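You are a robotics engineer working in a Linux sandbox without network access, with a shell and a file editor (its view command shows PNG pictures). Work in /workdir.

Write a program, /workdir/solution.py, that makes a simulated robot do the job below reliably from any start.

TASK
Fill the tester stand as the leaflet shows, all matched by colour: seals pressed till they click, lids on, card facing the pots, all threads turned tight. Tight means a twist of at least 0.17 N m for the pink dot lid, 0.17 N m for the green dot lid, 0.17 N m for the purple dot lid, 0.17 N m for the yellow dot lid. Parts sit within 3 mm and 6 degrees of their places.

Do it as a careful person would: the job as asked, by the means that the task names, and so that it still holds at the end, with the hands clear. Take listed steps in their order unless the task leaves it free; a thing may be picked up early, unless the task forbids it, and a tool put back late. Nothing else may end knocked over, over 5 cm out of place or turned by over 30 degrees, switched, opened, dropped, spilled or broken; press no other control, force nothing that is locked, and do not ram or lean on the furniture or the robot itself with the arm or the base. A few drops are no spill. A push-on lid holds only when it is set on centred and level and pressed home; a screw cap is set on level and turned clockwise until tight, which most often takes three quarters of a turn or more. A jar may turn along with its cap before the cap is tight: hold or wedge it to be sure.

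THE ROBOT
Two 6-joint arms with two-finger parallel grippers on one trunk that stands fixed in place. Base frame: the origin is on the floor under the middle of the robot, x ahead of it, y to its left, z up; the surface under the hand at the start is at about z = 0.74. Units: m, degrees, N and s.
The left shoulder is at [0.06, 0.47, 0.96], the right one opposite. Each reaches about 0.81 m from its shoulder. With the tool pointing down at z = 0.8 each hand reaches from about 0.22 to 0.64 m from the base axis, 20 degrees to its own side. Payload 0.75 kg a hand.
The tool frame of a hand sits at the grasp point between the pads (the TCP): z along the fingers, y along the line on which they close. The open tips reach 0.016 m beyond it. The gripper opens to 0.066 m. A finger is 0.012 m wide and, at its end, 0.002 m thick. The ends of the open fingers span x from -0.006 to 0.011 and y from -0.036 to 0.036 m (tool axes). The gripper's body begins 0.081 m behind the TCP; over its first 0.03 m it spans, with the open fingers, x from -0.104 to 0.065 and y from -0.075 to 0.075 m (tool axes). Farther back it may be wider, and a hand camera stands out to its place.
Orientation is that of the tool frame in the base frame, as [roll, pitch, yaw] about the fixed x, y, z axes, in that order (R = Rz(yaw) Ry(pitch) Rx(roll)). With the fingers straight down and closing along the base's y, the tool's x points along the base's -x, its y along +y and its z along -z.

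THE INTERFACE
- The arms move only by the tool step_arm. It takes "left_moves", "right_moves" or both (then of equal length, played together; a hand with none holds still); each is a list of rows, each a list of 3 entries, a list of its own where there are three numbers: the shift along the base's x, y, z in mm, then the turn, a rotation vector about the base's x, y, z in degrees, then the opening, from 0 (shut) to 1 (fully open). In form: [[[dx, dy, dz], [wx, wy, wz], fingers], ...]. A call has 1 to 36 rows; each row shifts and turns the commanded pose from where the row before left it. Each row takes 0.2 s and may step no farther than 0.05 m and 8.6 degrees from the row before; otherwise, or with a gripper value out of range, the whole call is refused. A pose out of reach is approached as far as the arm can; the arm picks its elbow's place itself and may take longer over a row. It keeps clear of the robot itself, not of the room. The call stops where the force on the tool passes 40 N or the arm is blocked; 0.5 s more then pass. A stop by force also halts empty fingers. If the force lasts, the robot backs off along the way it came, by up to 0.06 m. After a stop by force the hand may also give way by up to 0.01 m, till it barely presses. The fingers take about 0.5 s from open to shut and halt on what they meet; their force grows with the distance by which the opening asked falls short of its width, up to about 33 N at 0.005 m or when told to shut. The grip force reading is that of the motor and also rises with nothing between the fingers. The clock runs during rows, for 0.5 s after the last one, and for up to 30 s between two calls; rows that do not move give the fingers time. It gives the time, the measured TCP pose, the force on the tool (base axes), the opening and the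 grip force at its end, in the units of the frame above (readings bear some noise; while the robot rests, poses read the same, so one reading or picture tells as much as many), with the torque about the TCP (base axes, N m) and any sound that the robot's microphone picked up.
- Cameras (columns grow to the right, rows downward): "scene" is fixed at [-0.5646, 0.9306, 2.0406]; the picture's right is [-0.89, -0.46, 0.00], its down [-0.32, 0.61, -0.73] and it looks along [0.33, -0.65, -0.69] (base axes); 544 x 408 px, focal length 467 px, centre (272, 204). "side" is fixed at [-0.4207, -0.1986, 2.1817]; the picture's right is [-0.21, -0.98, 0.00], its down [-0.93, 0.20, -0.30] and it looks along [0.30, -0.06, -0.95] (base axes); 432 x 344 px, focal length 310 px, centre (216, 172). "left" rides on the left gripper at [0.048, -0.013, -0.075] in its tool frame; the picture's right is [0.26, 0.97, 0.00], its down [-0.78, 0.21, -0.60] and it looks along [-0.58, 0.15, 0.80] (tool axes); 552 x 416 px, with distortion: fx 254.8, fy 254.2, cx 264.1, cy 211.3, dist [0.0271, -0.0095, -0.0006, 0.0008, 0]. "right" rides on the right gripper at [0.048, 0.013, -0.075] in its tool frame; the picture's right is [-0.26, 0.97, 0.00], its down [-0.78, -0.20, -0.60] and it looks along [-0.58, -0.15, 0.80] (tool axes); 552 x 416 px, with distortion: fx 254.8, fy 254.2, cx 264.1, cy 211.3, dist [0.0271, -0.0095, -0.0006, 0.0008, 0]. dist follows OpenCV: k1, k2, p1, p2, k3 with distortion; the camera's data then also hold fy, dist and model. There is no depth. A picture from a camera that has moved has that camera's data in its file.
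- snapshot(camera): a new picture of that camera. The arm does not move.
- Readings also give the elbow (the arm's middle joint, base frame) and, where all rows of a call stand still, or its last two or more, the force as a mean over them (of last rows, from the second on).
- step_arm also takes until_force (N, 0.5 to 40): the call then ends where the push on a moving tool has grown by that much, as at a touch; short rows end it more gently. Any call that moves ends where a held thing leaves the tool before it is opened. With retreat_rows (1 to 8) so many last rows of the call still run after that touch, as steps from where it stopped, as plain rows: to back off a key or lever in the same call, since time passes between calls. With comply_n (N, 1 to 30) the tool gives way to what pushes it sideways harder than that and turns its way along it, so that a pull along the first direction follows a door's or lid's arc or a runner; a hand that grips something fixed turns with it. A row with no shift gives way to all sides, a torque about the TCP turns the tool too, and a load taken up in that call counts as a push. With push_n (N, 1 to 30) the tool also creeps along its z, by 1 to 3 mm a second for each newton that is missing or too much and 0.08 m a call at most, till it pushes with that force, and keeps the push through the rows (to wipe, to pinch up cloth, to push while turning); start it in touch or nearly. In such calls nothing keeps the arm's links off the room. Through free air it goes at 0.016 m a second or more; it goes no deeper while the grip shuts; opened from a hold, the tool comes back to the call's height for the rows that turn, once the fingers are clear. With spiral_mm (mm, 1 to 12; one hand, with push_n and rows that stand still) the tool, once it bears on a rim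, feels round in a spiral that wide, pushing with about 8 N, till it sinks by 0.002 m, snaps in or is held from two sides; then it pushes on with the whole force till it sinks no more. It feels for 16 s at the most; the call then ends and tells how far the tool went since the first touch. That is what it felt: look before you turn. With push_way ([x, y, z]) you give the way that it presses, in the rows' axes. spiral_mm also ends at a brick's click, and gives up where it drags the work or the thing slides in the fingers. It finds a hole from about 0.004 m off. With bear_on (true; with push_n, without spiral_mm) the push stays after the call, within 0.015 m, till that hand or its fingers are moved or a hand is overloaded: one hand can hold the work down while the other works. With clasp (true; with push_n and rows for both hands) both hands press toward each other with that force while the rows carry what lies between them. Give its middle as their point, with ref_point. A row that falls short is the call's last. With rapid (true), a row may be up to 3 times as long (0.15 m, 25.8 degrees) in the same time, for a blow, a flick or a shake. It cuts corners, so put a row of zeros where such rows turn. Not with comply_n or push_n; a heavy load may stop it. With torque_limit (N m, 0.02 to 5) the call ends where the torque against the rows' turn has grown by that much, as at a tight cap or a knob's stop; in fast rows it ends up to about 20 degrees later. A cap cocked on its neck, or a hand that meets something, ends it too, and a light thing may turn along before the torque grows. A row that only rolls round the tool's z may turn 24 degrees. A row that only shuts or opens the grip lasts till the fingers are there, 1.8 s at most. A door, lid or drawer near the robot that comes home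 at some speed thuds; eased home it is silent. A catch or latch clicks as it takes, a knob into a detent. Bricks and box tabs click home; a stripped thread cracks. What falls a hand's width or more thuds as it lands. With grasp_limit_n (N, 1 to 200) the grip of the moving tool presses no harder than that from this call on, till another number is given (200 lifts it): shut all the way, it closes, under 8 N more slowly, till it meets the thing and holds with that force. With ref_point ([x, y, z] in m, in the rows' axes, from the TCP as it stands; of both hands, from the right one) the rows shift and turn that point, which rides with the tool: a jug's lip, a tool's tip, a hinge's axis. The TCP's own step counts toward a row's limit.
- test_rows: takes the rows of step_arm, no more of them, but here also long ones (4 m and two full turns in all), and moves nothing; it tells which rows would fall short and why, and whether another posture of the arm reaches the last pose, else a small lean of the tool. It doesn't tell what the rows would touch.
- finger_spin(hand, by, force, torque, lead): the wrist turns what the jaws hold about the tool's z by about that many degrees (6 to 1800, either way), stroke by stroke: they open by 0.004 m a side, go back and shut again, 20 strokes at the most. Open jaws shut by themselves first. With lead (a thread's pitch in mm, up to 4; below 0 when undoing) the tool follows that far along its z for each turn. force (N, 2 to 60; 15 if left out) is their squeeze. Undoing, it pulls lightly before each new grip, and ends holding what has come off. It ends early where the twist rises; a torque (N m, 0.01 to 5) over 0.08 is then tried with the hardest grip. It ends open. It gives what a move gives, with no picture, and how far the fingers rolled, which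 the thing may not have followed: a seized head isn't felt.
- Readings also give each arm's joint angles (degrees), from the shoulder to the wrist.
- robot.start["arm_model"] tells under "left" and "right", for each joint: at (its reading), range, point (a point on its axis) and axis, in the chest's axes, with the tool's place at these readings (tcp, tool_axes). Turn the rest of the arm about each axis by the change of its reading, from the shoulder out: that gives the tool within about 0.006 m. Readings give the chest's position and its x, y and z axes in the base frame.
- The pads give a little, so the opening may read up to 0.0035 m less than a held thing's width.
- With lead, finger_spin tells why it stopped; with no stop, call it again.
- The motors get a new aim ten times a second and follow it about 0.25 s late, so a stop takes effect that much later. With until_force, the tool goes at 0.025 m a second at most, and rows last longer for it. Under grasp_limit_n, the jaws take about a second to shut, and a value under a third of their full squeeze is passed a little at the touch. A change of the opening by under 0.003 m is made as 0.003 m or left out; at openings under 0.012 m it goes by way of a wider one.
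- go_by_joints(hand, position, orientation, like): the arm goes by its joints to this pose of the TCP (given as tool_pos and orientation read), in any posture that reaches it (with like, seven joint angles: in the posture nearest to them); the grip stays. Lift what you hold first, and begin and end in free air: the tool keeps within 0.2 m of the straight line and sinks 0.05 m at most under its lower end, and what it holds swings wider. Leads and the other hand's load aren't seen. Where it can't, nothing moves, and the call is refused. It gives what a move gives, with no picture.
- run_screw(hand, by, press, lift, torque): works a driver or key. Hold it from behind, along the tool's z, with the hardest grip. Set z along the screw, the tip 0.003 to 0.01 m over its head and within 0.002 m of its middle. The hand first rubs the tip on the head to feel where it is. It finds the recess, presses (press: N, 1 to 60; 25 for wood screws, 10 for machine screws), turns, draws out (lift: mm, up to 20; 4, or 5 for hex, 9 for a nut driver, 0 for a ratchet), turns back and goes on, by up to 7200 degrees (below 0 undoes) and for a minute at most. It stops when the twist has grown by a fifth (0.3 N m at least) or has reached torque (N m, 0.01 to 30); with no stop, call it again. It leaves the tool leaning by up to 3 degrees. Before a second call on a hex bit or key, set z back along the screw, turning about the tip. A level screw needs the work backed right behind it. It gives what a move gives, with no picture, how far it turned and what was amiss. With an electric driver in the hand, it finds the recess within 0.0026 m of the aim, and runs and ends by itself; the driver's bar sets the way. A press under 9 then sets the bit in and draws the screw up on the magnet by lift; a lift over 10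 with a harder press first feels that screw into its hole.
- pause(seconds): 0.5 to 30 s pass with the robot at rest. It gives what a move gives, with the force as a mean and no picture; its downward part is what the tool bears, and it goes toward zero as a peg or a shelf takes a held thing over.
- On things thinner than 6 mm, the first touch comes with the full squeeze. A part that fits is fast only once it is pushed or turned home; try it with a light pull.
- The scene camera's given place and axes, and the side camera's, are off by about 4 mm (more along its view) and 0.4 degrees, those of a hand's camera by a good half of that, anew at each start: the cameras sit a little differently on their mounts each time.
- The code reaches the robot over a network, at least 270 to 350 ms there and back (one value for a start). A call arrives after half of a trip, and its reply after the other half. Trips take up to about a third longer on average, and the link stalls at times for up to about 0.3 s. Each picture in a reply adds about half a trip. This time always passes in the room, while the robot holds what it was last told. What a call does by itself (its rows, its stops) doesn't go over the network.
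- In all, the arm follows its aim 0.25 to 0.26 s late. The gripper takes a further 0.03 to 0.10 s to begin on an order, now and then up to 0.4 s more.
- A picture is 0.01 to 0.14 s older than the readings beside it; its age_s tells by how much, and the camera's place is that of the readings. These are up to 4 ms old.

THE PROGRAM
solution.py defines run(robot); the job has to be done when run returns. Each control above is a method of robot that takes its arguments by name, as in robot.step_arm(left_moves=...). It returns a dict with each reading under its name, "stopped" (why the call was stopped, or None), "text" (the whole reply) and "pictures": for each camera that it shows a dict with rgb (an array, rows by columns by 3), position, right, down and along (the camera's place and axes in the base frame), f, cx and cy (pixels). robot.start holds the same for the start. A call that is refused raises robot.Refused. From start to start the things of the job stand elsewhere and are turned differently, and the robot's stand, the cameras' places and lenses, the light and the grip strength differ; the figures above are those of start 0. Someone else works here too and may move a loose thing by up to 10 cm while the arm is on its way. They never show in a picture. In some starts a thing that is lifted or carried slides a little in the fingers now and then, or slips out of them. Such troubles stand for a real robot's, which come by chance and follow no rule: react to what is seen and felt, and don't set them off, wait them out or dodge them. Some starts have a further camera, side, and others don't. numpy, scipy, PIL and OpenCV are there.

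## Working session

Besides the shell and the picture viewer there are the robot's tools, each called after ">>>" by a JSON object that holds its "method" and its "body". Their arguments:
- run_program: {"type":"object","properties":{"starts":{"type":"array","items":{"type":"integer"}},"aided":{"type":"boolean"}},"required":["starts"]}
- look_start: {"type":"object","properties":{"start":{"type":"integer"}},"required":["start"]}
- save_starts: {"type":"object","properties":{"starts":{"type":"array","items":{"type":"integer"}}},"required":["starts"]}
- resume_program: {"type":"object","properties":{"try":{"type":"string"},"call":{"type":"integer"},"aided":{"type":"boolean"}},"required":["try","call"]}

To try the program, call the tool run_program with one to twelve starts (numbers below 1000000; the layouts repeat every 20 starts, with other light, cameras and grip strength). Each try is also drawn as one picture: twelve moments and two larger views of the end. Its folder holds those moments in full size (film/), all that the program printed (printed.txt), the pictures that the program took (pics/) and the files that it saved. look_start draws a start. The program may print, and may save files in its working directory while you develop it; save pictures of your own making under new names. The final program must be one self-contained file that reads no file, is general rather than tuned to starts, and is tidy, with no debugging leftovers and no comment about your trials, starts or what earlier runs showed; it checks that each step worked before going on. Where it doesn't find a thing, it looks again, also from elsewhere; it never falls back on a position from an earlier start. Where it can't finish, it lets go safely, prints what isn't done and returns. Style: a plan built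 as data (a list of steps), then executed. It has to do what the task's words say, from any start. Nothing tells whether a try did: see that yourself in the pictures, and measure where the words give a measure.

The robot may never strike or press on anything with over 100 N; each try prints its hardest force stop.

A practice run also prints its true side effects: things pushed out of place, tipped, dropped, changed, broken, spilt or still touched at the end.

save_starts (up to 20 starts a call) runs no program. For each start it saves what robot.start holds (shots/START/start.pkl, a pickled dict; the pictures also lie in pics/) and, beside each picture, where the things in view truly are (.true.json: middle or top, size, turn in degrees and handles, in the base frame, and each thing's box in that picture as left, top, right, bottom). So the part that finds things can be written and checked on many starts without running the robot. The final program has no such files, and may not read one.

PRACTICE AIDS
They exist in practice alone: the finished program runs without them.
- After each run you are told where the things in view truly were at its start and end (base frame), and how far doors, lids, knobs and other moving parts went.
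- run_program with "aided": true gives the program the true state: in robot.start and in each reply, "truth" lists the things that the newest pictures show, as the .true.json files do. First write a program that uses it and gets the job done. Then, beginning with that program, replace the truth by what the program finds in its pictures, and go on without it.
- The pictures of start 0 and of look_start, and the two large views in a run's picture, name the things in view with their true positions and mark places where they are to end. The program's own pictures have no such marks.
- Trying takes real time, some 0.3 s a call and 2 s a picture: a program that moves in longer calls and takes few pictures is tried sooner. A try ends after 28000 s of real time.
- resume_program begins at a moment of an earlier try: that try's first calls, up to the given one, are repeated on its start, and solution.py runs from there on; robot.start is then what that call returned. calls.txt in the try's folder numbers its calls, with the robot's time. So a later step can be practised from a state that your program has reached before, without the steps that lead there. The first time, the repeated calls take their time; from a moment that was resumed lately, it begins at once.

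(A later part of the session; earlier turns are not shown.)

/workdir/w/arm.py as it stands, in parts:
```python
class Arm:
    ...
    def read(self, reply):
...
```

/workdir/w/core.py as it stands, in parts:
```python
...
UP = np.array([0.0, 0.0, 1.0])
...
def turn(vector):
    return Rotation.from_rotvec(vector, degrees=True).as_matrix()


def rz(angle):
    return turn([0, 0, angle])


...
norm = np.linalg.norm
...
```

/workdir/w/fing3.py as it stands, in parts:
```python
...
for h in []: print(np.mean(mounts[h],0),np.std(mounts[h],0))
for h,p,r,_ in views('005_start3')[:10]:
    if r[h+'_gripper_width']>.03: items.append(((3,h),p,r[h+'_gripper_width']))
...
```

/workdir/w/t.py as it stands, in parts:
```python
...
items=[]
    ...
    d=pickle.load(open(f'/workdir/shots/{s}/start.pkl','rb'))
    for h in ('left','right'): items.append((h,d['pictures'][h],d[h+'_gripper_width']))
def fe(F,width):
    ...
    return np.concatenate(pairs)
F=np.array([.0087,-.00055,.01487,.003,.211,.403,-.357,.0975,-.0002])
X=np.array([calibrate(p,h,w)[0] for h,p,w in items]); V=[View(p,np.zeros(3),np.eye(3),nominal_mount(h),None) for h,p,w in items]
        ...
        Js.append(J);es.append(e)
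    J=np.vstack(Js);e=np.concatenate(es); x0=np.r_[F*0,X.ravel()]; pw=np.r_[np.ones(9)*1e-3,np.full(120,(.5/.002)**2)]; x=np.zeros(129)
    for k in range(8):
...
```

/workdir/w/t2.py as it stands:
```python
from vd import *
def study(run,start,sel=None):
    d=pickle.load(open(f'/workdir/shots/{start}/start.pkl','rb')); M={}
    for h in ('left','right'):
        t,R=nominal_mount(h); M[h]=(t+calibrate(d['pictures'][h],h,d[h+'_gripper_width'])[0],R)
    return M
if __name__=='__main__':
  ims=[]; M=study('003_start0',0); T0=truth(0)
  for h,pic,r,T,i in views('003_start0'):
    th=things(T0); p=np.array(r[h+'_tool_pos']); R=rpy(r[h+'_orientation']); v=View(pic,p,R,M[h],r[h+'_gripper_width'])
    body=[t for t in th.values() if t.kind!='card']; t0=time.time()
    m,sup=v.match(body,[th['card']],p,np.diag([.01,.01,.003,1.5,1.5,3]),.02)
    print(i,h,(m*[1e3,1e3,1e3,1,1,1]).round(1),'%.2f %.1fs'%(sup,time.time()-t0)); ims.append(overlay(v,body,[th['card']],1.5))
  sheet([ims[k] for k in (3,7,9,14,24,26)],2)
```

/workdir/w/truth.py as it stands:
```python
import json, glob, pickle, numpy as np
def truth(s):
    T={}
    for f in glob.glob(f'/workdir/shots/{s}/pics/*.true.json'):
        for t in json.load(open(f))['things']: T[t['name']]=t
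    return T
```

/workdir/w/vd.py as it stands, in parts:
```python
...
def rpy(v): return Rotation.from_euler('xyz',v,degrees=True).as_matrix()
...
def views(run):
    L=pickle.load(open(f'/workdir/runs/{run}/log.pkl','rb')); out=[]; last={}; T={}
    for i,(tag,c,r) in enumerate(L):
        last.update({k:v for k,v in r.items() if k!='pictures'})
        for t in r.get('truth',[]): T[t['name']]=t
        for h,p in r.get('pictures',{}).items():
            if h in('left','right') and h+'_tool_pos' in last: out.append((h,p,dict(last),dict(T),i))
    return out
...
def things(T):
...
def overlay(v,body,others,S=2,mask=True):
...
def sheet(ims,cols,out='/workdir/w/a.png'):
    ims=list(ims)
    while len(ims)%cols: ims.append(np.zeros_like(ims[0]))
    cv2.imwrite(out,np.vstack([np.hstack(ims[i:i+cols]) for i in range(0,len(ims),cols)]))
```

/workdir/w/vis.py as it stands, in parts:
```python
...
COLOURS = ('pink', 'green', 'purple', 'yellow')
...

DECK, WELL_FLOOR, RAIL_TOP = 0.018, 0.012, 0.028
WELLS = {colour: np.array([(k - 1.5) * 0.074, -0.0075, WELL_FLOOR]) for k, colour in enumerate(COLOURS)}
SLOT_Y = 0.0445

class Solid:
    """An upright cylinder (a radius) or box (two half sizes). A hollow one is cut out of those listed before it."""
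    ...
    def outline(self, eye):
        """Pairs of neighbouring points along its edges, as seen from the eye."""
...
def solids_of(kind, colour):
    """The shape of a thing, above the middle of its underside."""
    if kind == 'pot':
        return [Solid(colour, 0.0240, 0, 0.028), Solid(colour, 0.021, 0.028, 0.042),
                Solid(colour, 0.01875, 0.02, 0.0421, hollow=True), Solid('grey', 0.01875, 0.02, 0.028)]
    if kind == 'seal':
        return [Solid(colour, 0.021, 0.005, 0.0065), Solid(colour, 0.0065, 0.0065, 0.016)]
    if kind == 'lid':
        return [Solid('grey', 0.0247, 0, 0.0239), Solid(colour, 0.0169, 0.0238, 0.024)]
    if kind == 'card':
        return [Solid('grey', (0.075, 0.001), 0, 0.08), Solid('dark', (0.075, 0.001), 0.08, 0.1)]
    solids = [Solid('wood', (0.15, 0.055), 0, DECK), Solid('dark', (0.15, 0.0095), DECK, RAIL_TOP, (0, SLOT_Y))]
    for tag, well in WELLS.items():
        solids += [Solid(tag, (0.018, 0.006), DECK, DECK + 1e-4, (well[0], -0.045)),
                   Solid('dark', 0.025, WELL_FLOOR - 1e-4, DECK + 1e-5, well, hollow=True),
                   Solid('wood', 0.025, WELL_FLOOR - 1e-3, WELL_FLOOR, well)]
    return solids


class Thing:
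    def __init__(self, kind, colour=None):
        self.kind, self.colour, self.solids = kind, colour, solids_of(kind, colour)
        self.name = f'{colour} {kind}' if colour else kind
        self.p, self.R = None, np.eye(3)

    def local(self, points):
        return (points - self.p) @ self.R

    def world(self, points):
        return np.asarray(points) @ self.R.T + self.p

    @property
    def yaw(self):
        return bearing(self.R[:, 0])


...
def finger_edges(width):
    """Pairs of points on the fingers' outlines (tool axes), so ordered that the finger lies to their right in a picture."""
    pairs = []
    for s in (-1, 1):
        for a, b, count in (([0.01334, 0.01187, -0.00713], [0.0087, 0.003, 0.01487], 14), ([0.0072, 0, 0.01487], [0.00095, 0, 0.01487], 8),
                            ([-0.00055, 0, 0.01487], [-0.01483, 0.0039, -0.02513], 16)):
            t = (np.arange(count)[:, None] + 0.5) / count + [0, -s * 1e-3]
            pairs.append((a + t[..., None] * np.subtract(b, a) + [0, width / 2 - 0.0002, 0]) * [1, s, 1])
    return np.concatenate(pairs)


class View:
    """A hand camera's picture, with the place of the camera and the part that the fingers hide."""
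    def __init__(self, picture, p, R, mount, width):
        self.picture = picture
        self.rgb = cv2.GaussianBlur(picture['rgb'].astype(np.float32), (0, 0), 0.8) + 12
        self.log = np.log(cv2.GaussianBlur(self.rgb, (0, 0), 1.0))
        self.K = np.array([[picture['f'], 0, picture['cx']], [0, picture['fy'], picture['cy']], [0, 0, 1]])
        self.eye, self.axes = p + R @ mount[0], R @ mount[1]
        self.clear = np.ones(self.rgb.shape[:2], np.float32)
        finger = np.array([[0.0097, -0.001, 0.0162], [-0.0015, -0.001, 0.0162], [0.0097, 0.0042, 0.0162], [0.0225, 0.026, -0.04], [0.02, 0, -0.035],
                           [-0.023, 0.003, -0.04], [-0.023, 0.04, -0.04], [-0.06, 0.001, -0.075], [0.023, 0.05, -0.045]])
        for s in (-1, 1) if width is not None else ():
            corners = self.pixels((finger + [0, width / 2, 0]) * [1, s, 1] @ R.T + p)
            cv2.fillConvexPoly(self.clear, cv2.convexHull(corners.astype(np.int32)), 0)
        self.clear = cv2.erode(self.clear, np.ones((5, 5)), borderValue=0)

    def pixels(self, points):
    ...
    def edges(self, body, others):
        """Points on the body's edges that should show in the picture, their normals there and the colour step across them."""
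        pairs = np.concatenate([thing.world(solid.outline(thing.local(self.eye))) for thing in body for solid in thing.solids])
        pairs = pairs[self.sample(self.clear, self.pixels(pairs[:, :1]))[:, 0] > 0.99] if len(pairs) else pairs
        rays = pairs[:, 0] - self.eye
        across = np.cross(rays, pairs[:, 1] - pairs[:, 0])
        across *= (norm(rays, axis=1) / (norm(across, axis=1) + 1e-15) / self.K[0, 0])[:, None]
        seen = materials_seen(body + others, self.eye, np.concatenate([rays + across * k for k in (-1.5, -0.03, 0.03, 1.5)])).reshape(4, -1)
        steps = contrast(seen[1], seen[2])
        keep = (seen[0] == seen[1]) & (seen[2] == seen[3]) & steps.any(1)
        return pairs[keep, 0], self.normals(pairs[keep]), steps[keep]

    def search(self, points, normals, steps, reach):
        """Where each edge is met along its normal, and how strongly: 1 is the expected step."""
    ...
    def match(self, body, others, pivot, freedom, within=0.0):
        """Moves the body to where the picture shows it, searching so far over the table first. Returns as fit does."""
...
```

View /workdir/w/a.png

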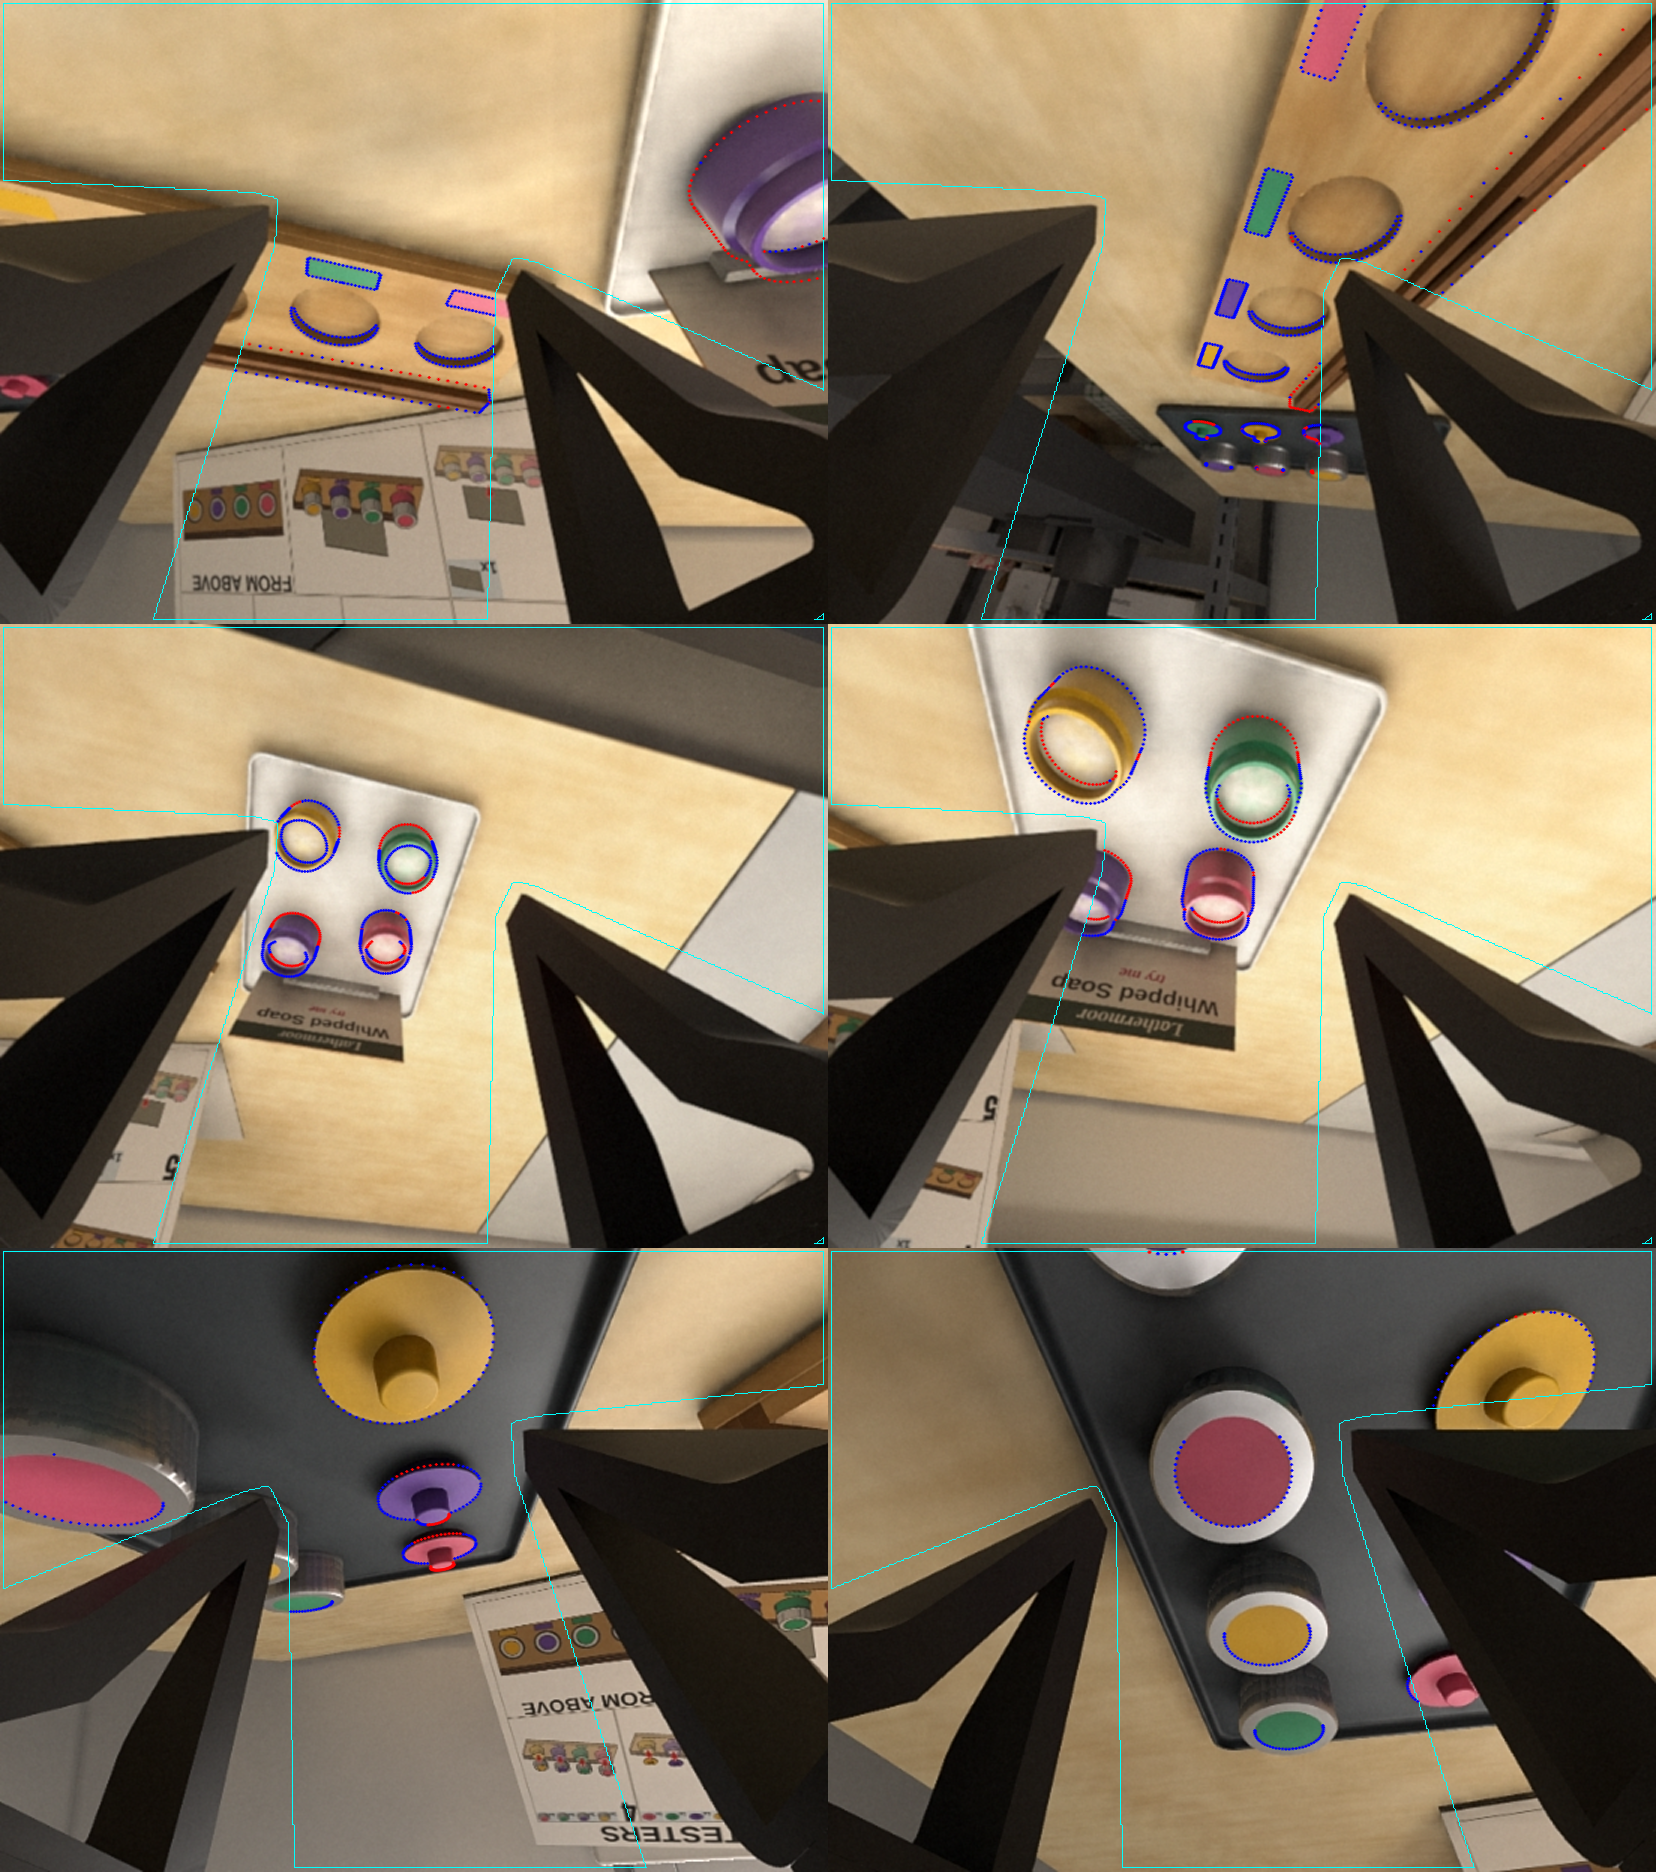

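```bash
cd /workdir/w; sed -i 's/pw=np.r_\[np.ones(9)\*1e-3,/pw=np.r_[np.ones(8)*1e-3,1e14,/; s/-.357,.0975,-.0002\])/-.357,.0975,0])/' t.py; python t.py | tail -2
python - <<'E'
s=open('vis.py').read()
s=s.replace("for k in (-1.5, -0.03, 0.03, 1.5)","for k in (-1.5, -0.1, 0.1, 1.5)")
s=s.replace("        return pairs[keep, 0], self.normals","        return pairs[keep, 0], self.normals")
open('vis.py','w').write(s)
E
cat > ba2.py <<'E'
from vd import *
from t2 import study
import vd
G=dict(pf=.0235,pfz=.003,pb=.0245,ps=.027,pn=.021,pi=.01875,pc=.033,sr=.021,sz=.0065,st=.0008,dr=.0169,r0=.039,r1=.055,rt=.028,wr=.025,wf=.012,wy=-.0075,ty=-.045,tw=.018,th=.006,deck=.018,rl=.15,wx=.074)
def sol(G,kind,colour):
    g=type('g',(),G); e=1e-5
    if kind=='pot': return [Solid(colour,g.pf,0,g.pfz),Solid(colour,g.pb,g.pfz,g.ps),Solid(colour,g.pn,g.ps,.042),Solid(colour,g.pi,.02,.042+e,hollow=True),Solid('grey',g.pi,.02,g.pc)]
    if kind=='seal': return [Solid(colour,g.sr,g.sz-g.st,g.sz),Solid(colour,.0065,g.sz,.016)]
    if kind=='lid': return [Solid('grey',.0247,0,.024),Solid(colour,g.dr,.024,.024+e)]
    if kind=='card': return solids_of(kind,colour)
    S=[Solid('wood',(.15,.055),0,g.deck),Solid('dark',(g.rl,(g.r1-g.r0)/2),g.deck,g.rt,(0,(g.r0+g.r1)/2))]
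    for k,c in enumerate(COLOURS):
        x=(k-1.5)*g.wx; S+=[Solid(c,(g.tw,g.th),g.deck,g.deck+e,(x,g.ty)),Solid('dark',g.wr,g.wf-e,g.deck+e,(x,g.wy),True),Solid('wood',g.wr,g.wf-.001,g.wf,(x,g.wy))]
    return S
def outl(s,eye,ref):
    # same sample count as ref
    a=ref.outline(eye); 
    return (a-ref.centre)*np.where(ref.half>1e-4,s.half/ref.half,1)+s.centre
W=[]; TH={}
for run,st in (('003_start0',0),('005_start3',3)):
    M=study(run,st); th=things(truth(st)); TH[st]=th
    for t in th.values(): t.solids=sol(G,t.kind,t.colour); t.p0=t.p.copy(); t.y0=t.yaw
    for h,pic,r,T,i in views(run):
        if i==0 or r[h+'_gripper_width']<.06: continue
        if any(norm(np.subtract(T[n]['centre'],truth(st)[n]['centre']))>.002 for n in T if n in truth(st)): continue
        p=np.array(r[h+'_tool_pos']); R=rpy(r[h+'_orientation']); v=View(pic,p,R,M[h],r[h+'_gripper_width'])
        body=[t for t in th.values() if t.kind!='card']; P0=[(t.p,t.R) for t in body]; s=th['stand']; a=(s.p,s.R)
        m,sup=v.match(body,[th['card']],p,np.diag([.01,.01,.003,1.5,1.5,3]),.025)
        D=a[1]@s.R.T; v.eye=D@(v.eye-s.p)+a[0]; v.axes=D@v.axes
        for t,q in zip(body,P0): t.p,t.R=q
        if sup>.4: W.append((st,v))
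print(len(W)); keys=list(G); names=[(st,n) for st in TH for n in TH[st] if n!='card']
for it in range(5):
    Js=[];es=[];tags=[]; nG=len(keys); N=nG+3*len(names)+6*len(W)
    for wi,(st,v) in enumerate(W):
        th=TH[st]
        for n,t in th.items():
            if n=='card' or norm(t.p-v.eye)>.33: continue
            eye=t.local(v.eye); L=lambda S:t.world(np.concatenate([outl(s,eye,r) for s,r in zip(S,t.solids)]))[:,0]
            A=L(t.solids); P,nn,stp=v.edges([t],[o for o in th.values() if o is not t])
            if len(P)<5: continue
            idx=np.array([norm(A-q,axis=1).argmin() for q in P]); f,s=v.search(P,nn,stp,4 if it<2 else 2.5); ok=s>.25
            idx,f,nn,P=idx[ok],f[ok],nn[ok],P[ok]
            if len(P)<5: continue
            r=lambda Q:((v.pixels(Q)-f)*nn).sum(1); e=r(P); J=np.zeros((len(e),N),np.float32)
            for j,k in enumerate(keys): J[:,j]=(r(P+L(sol({**G,k:G[k]+1e-5},t.kind,t.colour))[idx]-A[idx])-e)/1e-5
            o=nG+3*names.index((st,n))
            for j in range(2): J[:,o+j]=(r(P+np.eye(3)[j]*1e-5)-e)/1e-5
            if n=='stand': J[:,o+2]=(r(P+np.cross(UP*1e-5,P-t.p))-e)/1e-5
            o=nG+3*len(names)+6*wi
            for j in range(3): J[:,o+j]=(r(P-np.eye(3)[j]*1e-5)-e)/1e-5; J[:,o+3+j]=(r(P-np.cross(np.eye(3)[j]*1e-5,P-v.eye))-e)/1e-5
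            Js.append(J);es.append(e);tags+=[t.kind]*len(e)
    J=np.vstack(Js).astype(float);e=np.concatenate(es); x=np.zeros(N)
    pw=np.r_[np.full(nG,1/.002**2),np.tile([1/.0001**2,1/.0001**2,1/.003**2],len(names)),np.full(6*len(W),1/.05**2)]
    x0=np.r_[np.zeros(nG),np.concatenate([np.r_[(TH[s][n].p-TH[s][n].p0)[:2],np.radians(TH[s][n].yaw-TH[s][n].y0)] for s,n in names]),np.zeros(6*len(W))]
    for k in range(6):
        w=1/(1+((e+J@x)/(2*.75**k))**2); x=-np.linalg.solve(J.T@(J*w[:,None])+np.diag(pw),J.T@(w*e)+pw*x0)
    for j,k in enumerate(keys): G[k]+=x[j]
    G['st']=max(G['st'],1e-4)
    for j,(s,n) in enumerate(names): t=TH[s][n]; d=x[nG+3*j:][:3]; t.p=t.p+[d[0],d[1],0]; t.R=rz(np.degrees(d[2]))@t.R; t.solids=sol(G,t.kind,t.colour)
    for j,(s,v) in enumerate(W): d=x[nG+3*len(names)+6*j:][:6]; v.eye=v.eye+d[:3]; v.axes=turn(np.degrees(d[3:]))@v.axes
    tags=np.array(tags); print({k:round(float(g)*1e3,2) for k,g in G.items()},{k:round(float(np.median(abs((e+J@x)[tags==k]))),2) for k in set(tags.tolist())})
sheet([overlay(W[k][1],[t for t in TH[W[k][0]].values() if t.kind!='card'],[],1.4)[:440] for k in (3,7,14,18,24,31)],2)
E
python ba2.py
```

```text
[0.00842, -0.00106, 0.01587, 0.00329, 0.20593, 0.41475, -0.36034, 0.09937, -0.0] 0.16010286096215015
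[ 0.0006  0.001  -0.0006] [-0.0006 -0.0001  0.0006] [0.0019 0.0015 0.0027]
30
{'pf': 23.13, 'pfz': 1.73, 'pb': 24.08, 'ps': 29.92, 'pn': 21.22, 'pi': 18.81, 'pc': 32.8, 'sr': 20.84, 'sz': 6.26, 'st': 1.78, 'dr': 16.78, 'r0': 39.06, 'r1': 55.12, 'rt': 28.32, 'wr': 24.94, 'wf': 12.4, 'wy': -7.34, 'ty': -44.45, 'tw': 18.04, 'th': 6.02, 'deck': 19.77, 'rl': 149.84, 'wx': 74.12} {'lid': 0.1, 'seal': 0.32, 'pot': 0.27, 'stand': 0.12}
{'pf': 22.88, 'pfz': 1.74, 'pb': 24.12, 'ps': 30.01, 'pn': 21.19, 'pi': 18.84, 'pc': 32.71, 'sr': 20.88, 'sz': 6.24, 'st': 1.65, 'dr': 16.77, 'r0': 38.49, 'r1': 54.52, 'rt': 28.85, 'wr': 24.91, 'wf': 13.0, 'wy': -7.83, 'ty': -44.77, 'tw': 17.99, 'th': 6.0, 'deck': 20.38, 'rl': 149.37, 'wx': 73.91} {'lid': 0.09, 'seal': 0.31, 'pot': 0.26, 'stand': 0.12}
{'pf': 22.56, 'pfz': 1.84, 'pb': 24.13, 'ps': 30.08, 'pn': 21.21, 'pi': 18.8, 'pc': 32.79, 'sr': 20.87, 'sz': 6.32, 'st': 1.59, 'dr': 16.77, 'r0': 38.22, 'r1': 54.23, 'rt': 29.1, 'wr': 24.89, 'wf': 13.26, 'wy': -8.07, 'ty': -45.0, 'tw': 17.98, 'th': 6.0, 'deck': 20.62, 'rl': 149.25, 'wx': 73.84} {'lid': 0.08, 'seal': 0.3, 'pot': 0.26, 'stand': 0.11}
{'pf': 22.39, 'pfz': 1.87, 'pb': 24.12, 'ps': 30.14, 'pn': 21.21, 'pi': 18.8, 'pc': 32.8, 'sr': 20.88, 'sz': 6.29, 'st': 1.53, 'dr': 16.77, 'r0': 37.92, 'r1': 53.89, 'rt': 29.34, 'wr': 24.85, 'wf': 13.52, 'wy': -8.29, 'ty': -45.14, 'tw': 17.95, 'th': 5.99, 'deck': 20.87, 'rl': 149.03, 'wx': 73.75} {'lid': 0.09, 'seal': 0.31, 'pot': 0.25, 'stand': 0.12}
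{'pf': 21.96, 'pfz': 1.92, 'pb': 24.12, 'ps': 30.2, 'pn': 21.22, 'pi': 18.79, 'pc': 32.85, 'sr': 20.87, 'sz': 6.28, 'st': 1.6, 'dr': 16.77, 'r0': 37.9, 'r1': 53.84, 'rt': 29.4, 'wr': 24.84, 'wf': 13.56, 'wy': -8.31, 'ty': -45.16, 'tw': 17.94, 'th': 5.99, 'deck': 20.91, 'rl': 149.02, 'wx': 73.73} {'lid': 0.08, 'seal': 0.32, 'pot': 0.25, 'stand': 0.11}Traceback (most recent call last):
  File "/workdir/w/ba2.py", line 63, in <module>
    sheet([overlay(W[k][1],[t for t in TH[W[k][0]].values() if t.kind!='card'],[],1.4)[:440] for k in (3,7,14,18,24,31)],2)
                   ~^^^
IndexError: list index out of range
```

View /workdir/w/a.png

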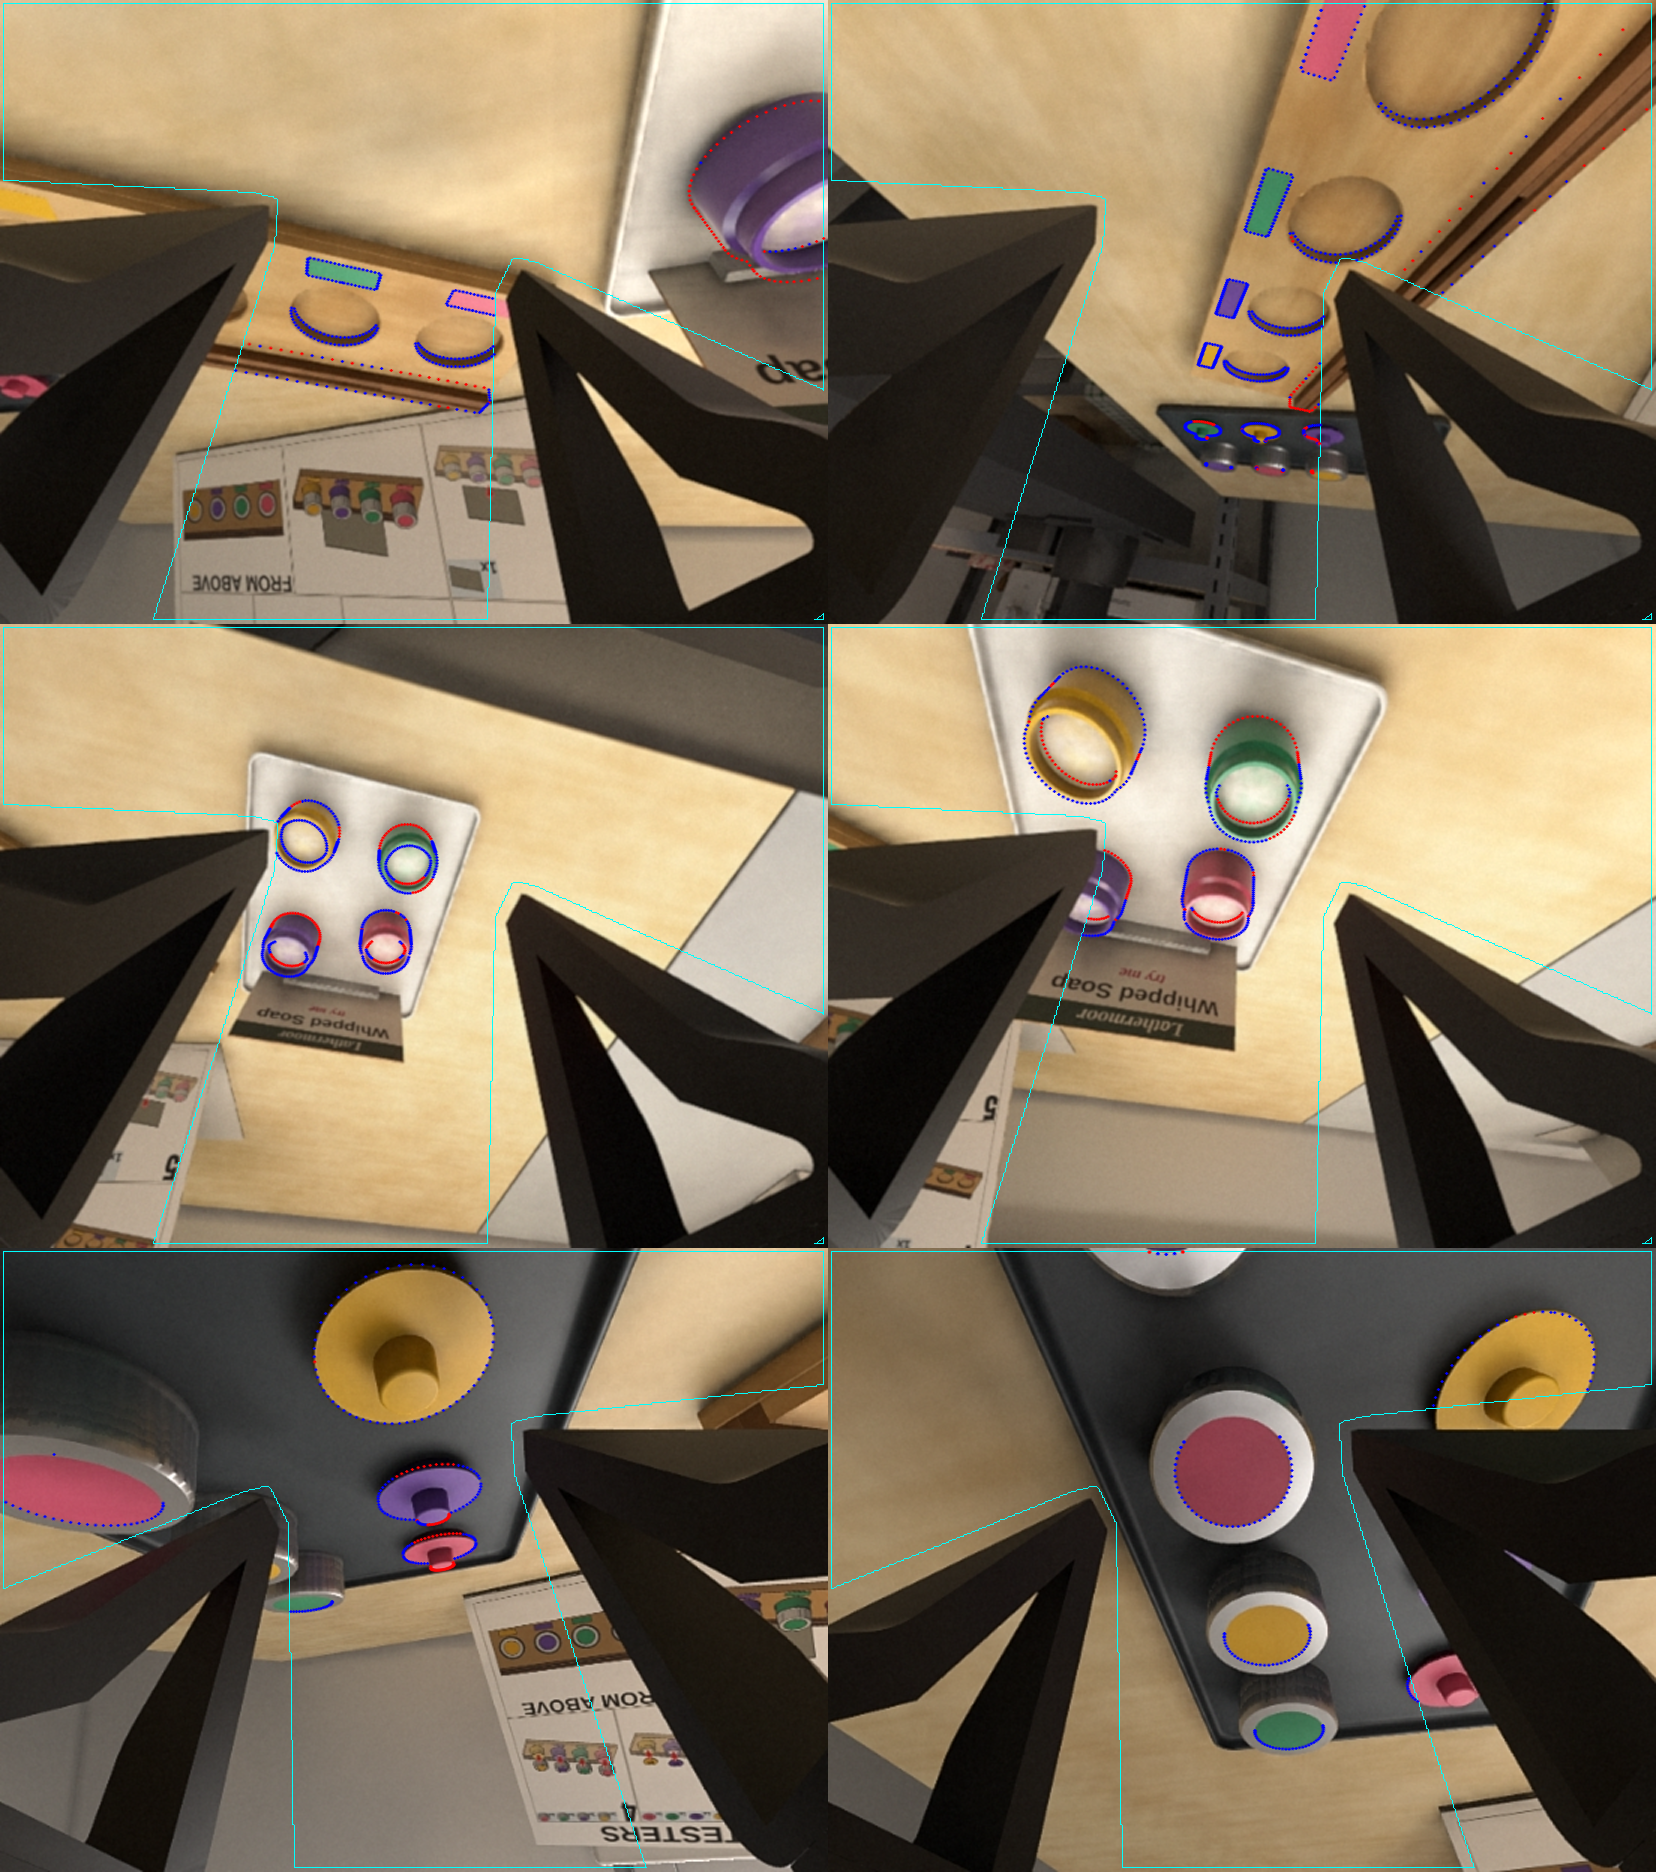

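```bash
cd /workdir/w; python - <<'E'
s=open('vis.py').read()
a=s.index("    if kind == 'pot':"); b=s.index("class Thing")
s=s[:a]+'''    if kind == 'pot':
        return [Solid(colour, 0.0241, 0.0015, 0.03), Solid(colour, 0.0212, 0.03, 0.042),
                Solid(colour, 0.0188, 0.03, 0.042 + FILM, hollow=True), Solid('grey', 0.0188, 0.03, 0.0328)]
    if kind == 'seal':
        return [Solid(colour, 0.0209, 0.0047, 0.0063), Solid(colour, 0.0065, 0.0063, 0.016)]
    if kind == 'lid':
        return [Solid('grey', 0.0247, 0, 0.024), Solid(colour, 0.0168, 0.024, 0.024 + FILM)]
    if kind == 'card':
        return [Solid('grey', (0.075, 0.001), 0, 0.08), Solid('dark', (0.075, 0.001), 0.08, 0.1)]
    solids = [Solid('wood', (0.15, 0.055), 0, DECK), Solid('dark', (0.15, 0.008), DECK, RAIL_TOP, SLOT)]
    for tag, well in WELLS.items():
        solids += [Solid(tag, (0.018, 0.006), DECK, DECK + FILM, (well[0], -0.0445)),
                   Solid('dark', 0.025, WELL_FLOOR - FILM, DECK + FILM, well, hollow=True),
                   Solid('wood', 0.0251, WELL_FLOOR - 0.001, WELL_FLOOR, well)]
    return solids


'''+s[b:]
s=s.replace("DECK, WELL_FLOOR, RAIL_TOP = 0.018, 0.012, 0.028","DECK, WELL_FLOOR, RAIL_TOP, FILM = 0.0198, 0.0123, 0.0283, 1e-5").replace("-0.0075, WELL_FLOOR","-0.0074, WELL_FLOOR").replace("SLOT_Y = 0.0445","SLOT = np.array([0.0, 0.047, DECK])")
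s=s.replace("(([0.01334, 0.01187, -0.00713], [0.0087, 0.003, 0.01487], 14), ([0.0072, 0, 0.01487], [0.00095, 0, 0.01487], 8),","(([0.01295, 0.01241, -0.00613], [0.00842, 0.00329, 0.01587], 14), ([0.0069, 0, 0.01587], [0.0004, 0, 0.01587], 8),")
s=s.replace("([-0.00055, 0, 0.01487], [-0.01483, 0.0039, -0.02513], 16)","([-0.00106, 0, 0.01587], [-0.01547, 0.00397, -0.02413], 16)").replace("width / 2 - 0.0002, 0]","width / 2, 0]")
a=s.index("        finger = np.array("); b=s.index("        for s in (-1, 1) if width")
s=s[:a]+'''        finger = np.array([[0.0088, -0.0002, 0.0162], [-0.0013, -0.0002, 0.0162], [0.0088, 0.0036, 0.0162],
                           [0.0225, 0.035, -0.048], [-0.034, 0.004, -0.075], [-0.02, 0.07, -0.075]])
'''+s[b:]
open('vis.py','w').write(s)
E
cat > t3.py <<'E'
from vd import *
from t2 import study
M=study('',10); ims=[]
for run in ('006_start10','010_start10','016_start10'):
  for h,pic,r,T,i in views(run):
    if i==0: continue
    th=things(T); p=np.array(r[h+'_tool_pos']); R=rpy(r[h+'_orientation']); w=r[h+'_gripper_width']
    if h=='right': R=turn([1.6,-.4,0])@R@rz(5.6); p=p+[-.001,.004,0]
    v=View(pic,p,R,M[h],w); held=[t for t in th.values() if norm((t.p-p)[:2])<.015 and p[2]-t.p[2]<.04 and w<.055 and t.kind!='stand']
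    body=[t for t in th.values() if t.kind!='card' and t not in held and norm((t.p-p)[:2])<.2]
    m,sup=v.match(body,held,p,np.diag([.01,.01,.003,1.5,1.5,3]),.015); o='%s %d %s %s %.2f'%(run[:3],i,h,(m*[1e3,1e3,1e3,1,1,1]).round(1),sup)
    for t in held[-1:]:
        Fr=np.kron(np.eye(2),R)@np.diag([.003,.001,.003,1,3,0]); m,sup=v.match([t],body,p,Fr); o+=' held %s %s %s tilt %s %.2f'%(t.name,(m*[1e3,1e3,1e3,1,1,1]).round(1),((t.p-p)@R*1e3).round(1),(t.R[:,2]@R*57.3)[:2].round(1),sup)
    print(o); ims.append(overlay(v,body+held,[],1)[:330])
sheet([ims[k] for k in (1,2,4,5,7,8,10,11,12)],3)
E
python t3.py
```

```text
006 1 left [-1.3  0.8  1.3 -0.8  0.1  0.1] 0.82
006 5 left [ 0.9  1.5 -0.2 -0.7  0.2  0.1] 0.84
006 14 left [-0.2 -0.3  1.4 -0.2  0.5 -0.1] 0.99 held yellow pot [-1.3 -1.2  0.3  2.3  0.8 -0. ] [ 0.8  1.1 31. ] tilt [ 0.  -0.6] 0.60
006 19 left [-0.   0.7  1.1 -0.2  0.6 -0.1] 0.92 held yellow pot [-1.  -0.5  1.1  0.5  0.4 -0. ] [ 2.2  0.8 30.1] tilt [-1.  -0.3] 0.78
006 35 left [-0.4  0.2  1.1 -0.2  0.4 -0.1] 0.84
006 39 right [-0.9 -0.   1.  -0.1 -0.  -0.1] 0.98
006 44 right [ 0.3  0.4  0.5 -0.1 -0.2  0. ] 0.92
006 51 right [-0.9  0.5  0.6 -0.1 -0.1  0.1] 0.93 held yellow seal [ 0.1  0.6  0.2  0.2 -0.7  0. ] [ 2.8 -0.  23.6] tilt [ 0.7 -0.3] 1.00
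006 54 right [ 0.3 -0.3  0.8  0.6 -0.4 -0.7] 0.73 held yellow seal [ 0.5  0.4  0.6  0.2 -0.2 -0. ] [ 2.8  1.4 22.8] tilt [1.  0.6] 0.52
006 67 right [ 0.4 -1.2  0.2  0.6 -0.6 -0.7] 0.70 held yellow seal [ 1.1  0.1  1.1 -0.5  0.2  0. ] [ 3.2  0.5 22.3] tilt [-0.4  0.3] 0.68
010 2 right [ 0.1  1.1 -0.4 -0.  -0.7 -0.9] 0.81 held yellow seal [ 0.5  0.4  0.3  0.  -0.1  0. ] [ 3.2  0.4 21.5] tilt [ 2.5 -0.6] 0.60
010 13 right [-1.7 -1.9  0.8  1.1 -0.6 -0.7] 0.63 held yellow seal [0. 0. 0. 0. 0. 0.] [ 4.7  1.1 23.7] tilt [-1.5  0.7] 0.00
010 17 right [-1.9 -1.  -0.7  0.5 -0.6 -0.8] 0.86
010 19 right [-0.4 -0.9  0.4  0.2  0.4 -0.2] 0.99
010 26 right [ 0.4 -0.5 -0.1 -0.   0.2  0.3] 0.68 held yellow lid [ 2.7  0.5  0.9  0.  -1.  -0. ] [ 0.7  0.1 20.3] tilt [-1.  -0.4] 1.00
016 1 right [-1.3 -1.4 -0.3  1.  -0.8 -0.8] 0.94
016 52 right [-2.2 -2.  -0.8  1.  -0.9 -1. ] 0.78
016 55 right [-1.3  0.   1.3 -0.2 -0.2 -0.8] 0.76
016 58 right [-0.5 -0.6 -0.1  0.2 -0.4 -0.1] 0.69
016 67 right [-1.3  2.3  0.4 -0.7 -0.4 -0.8] 0.82
```

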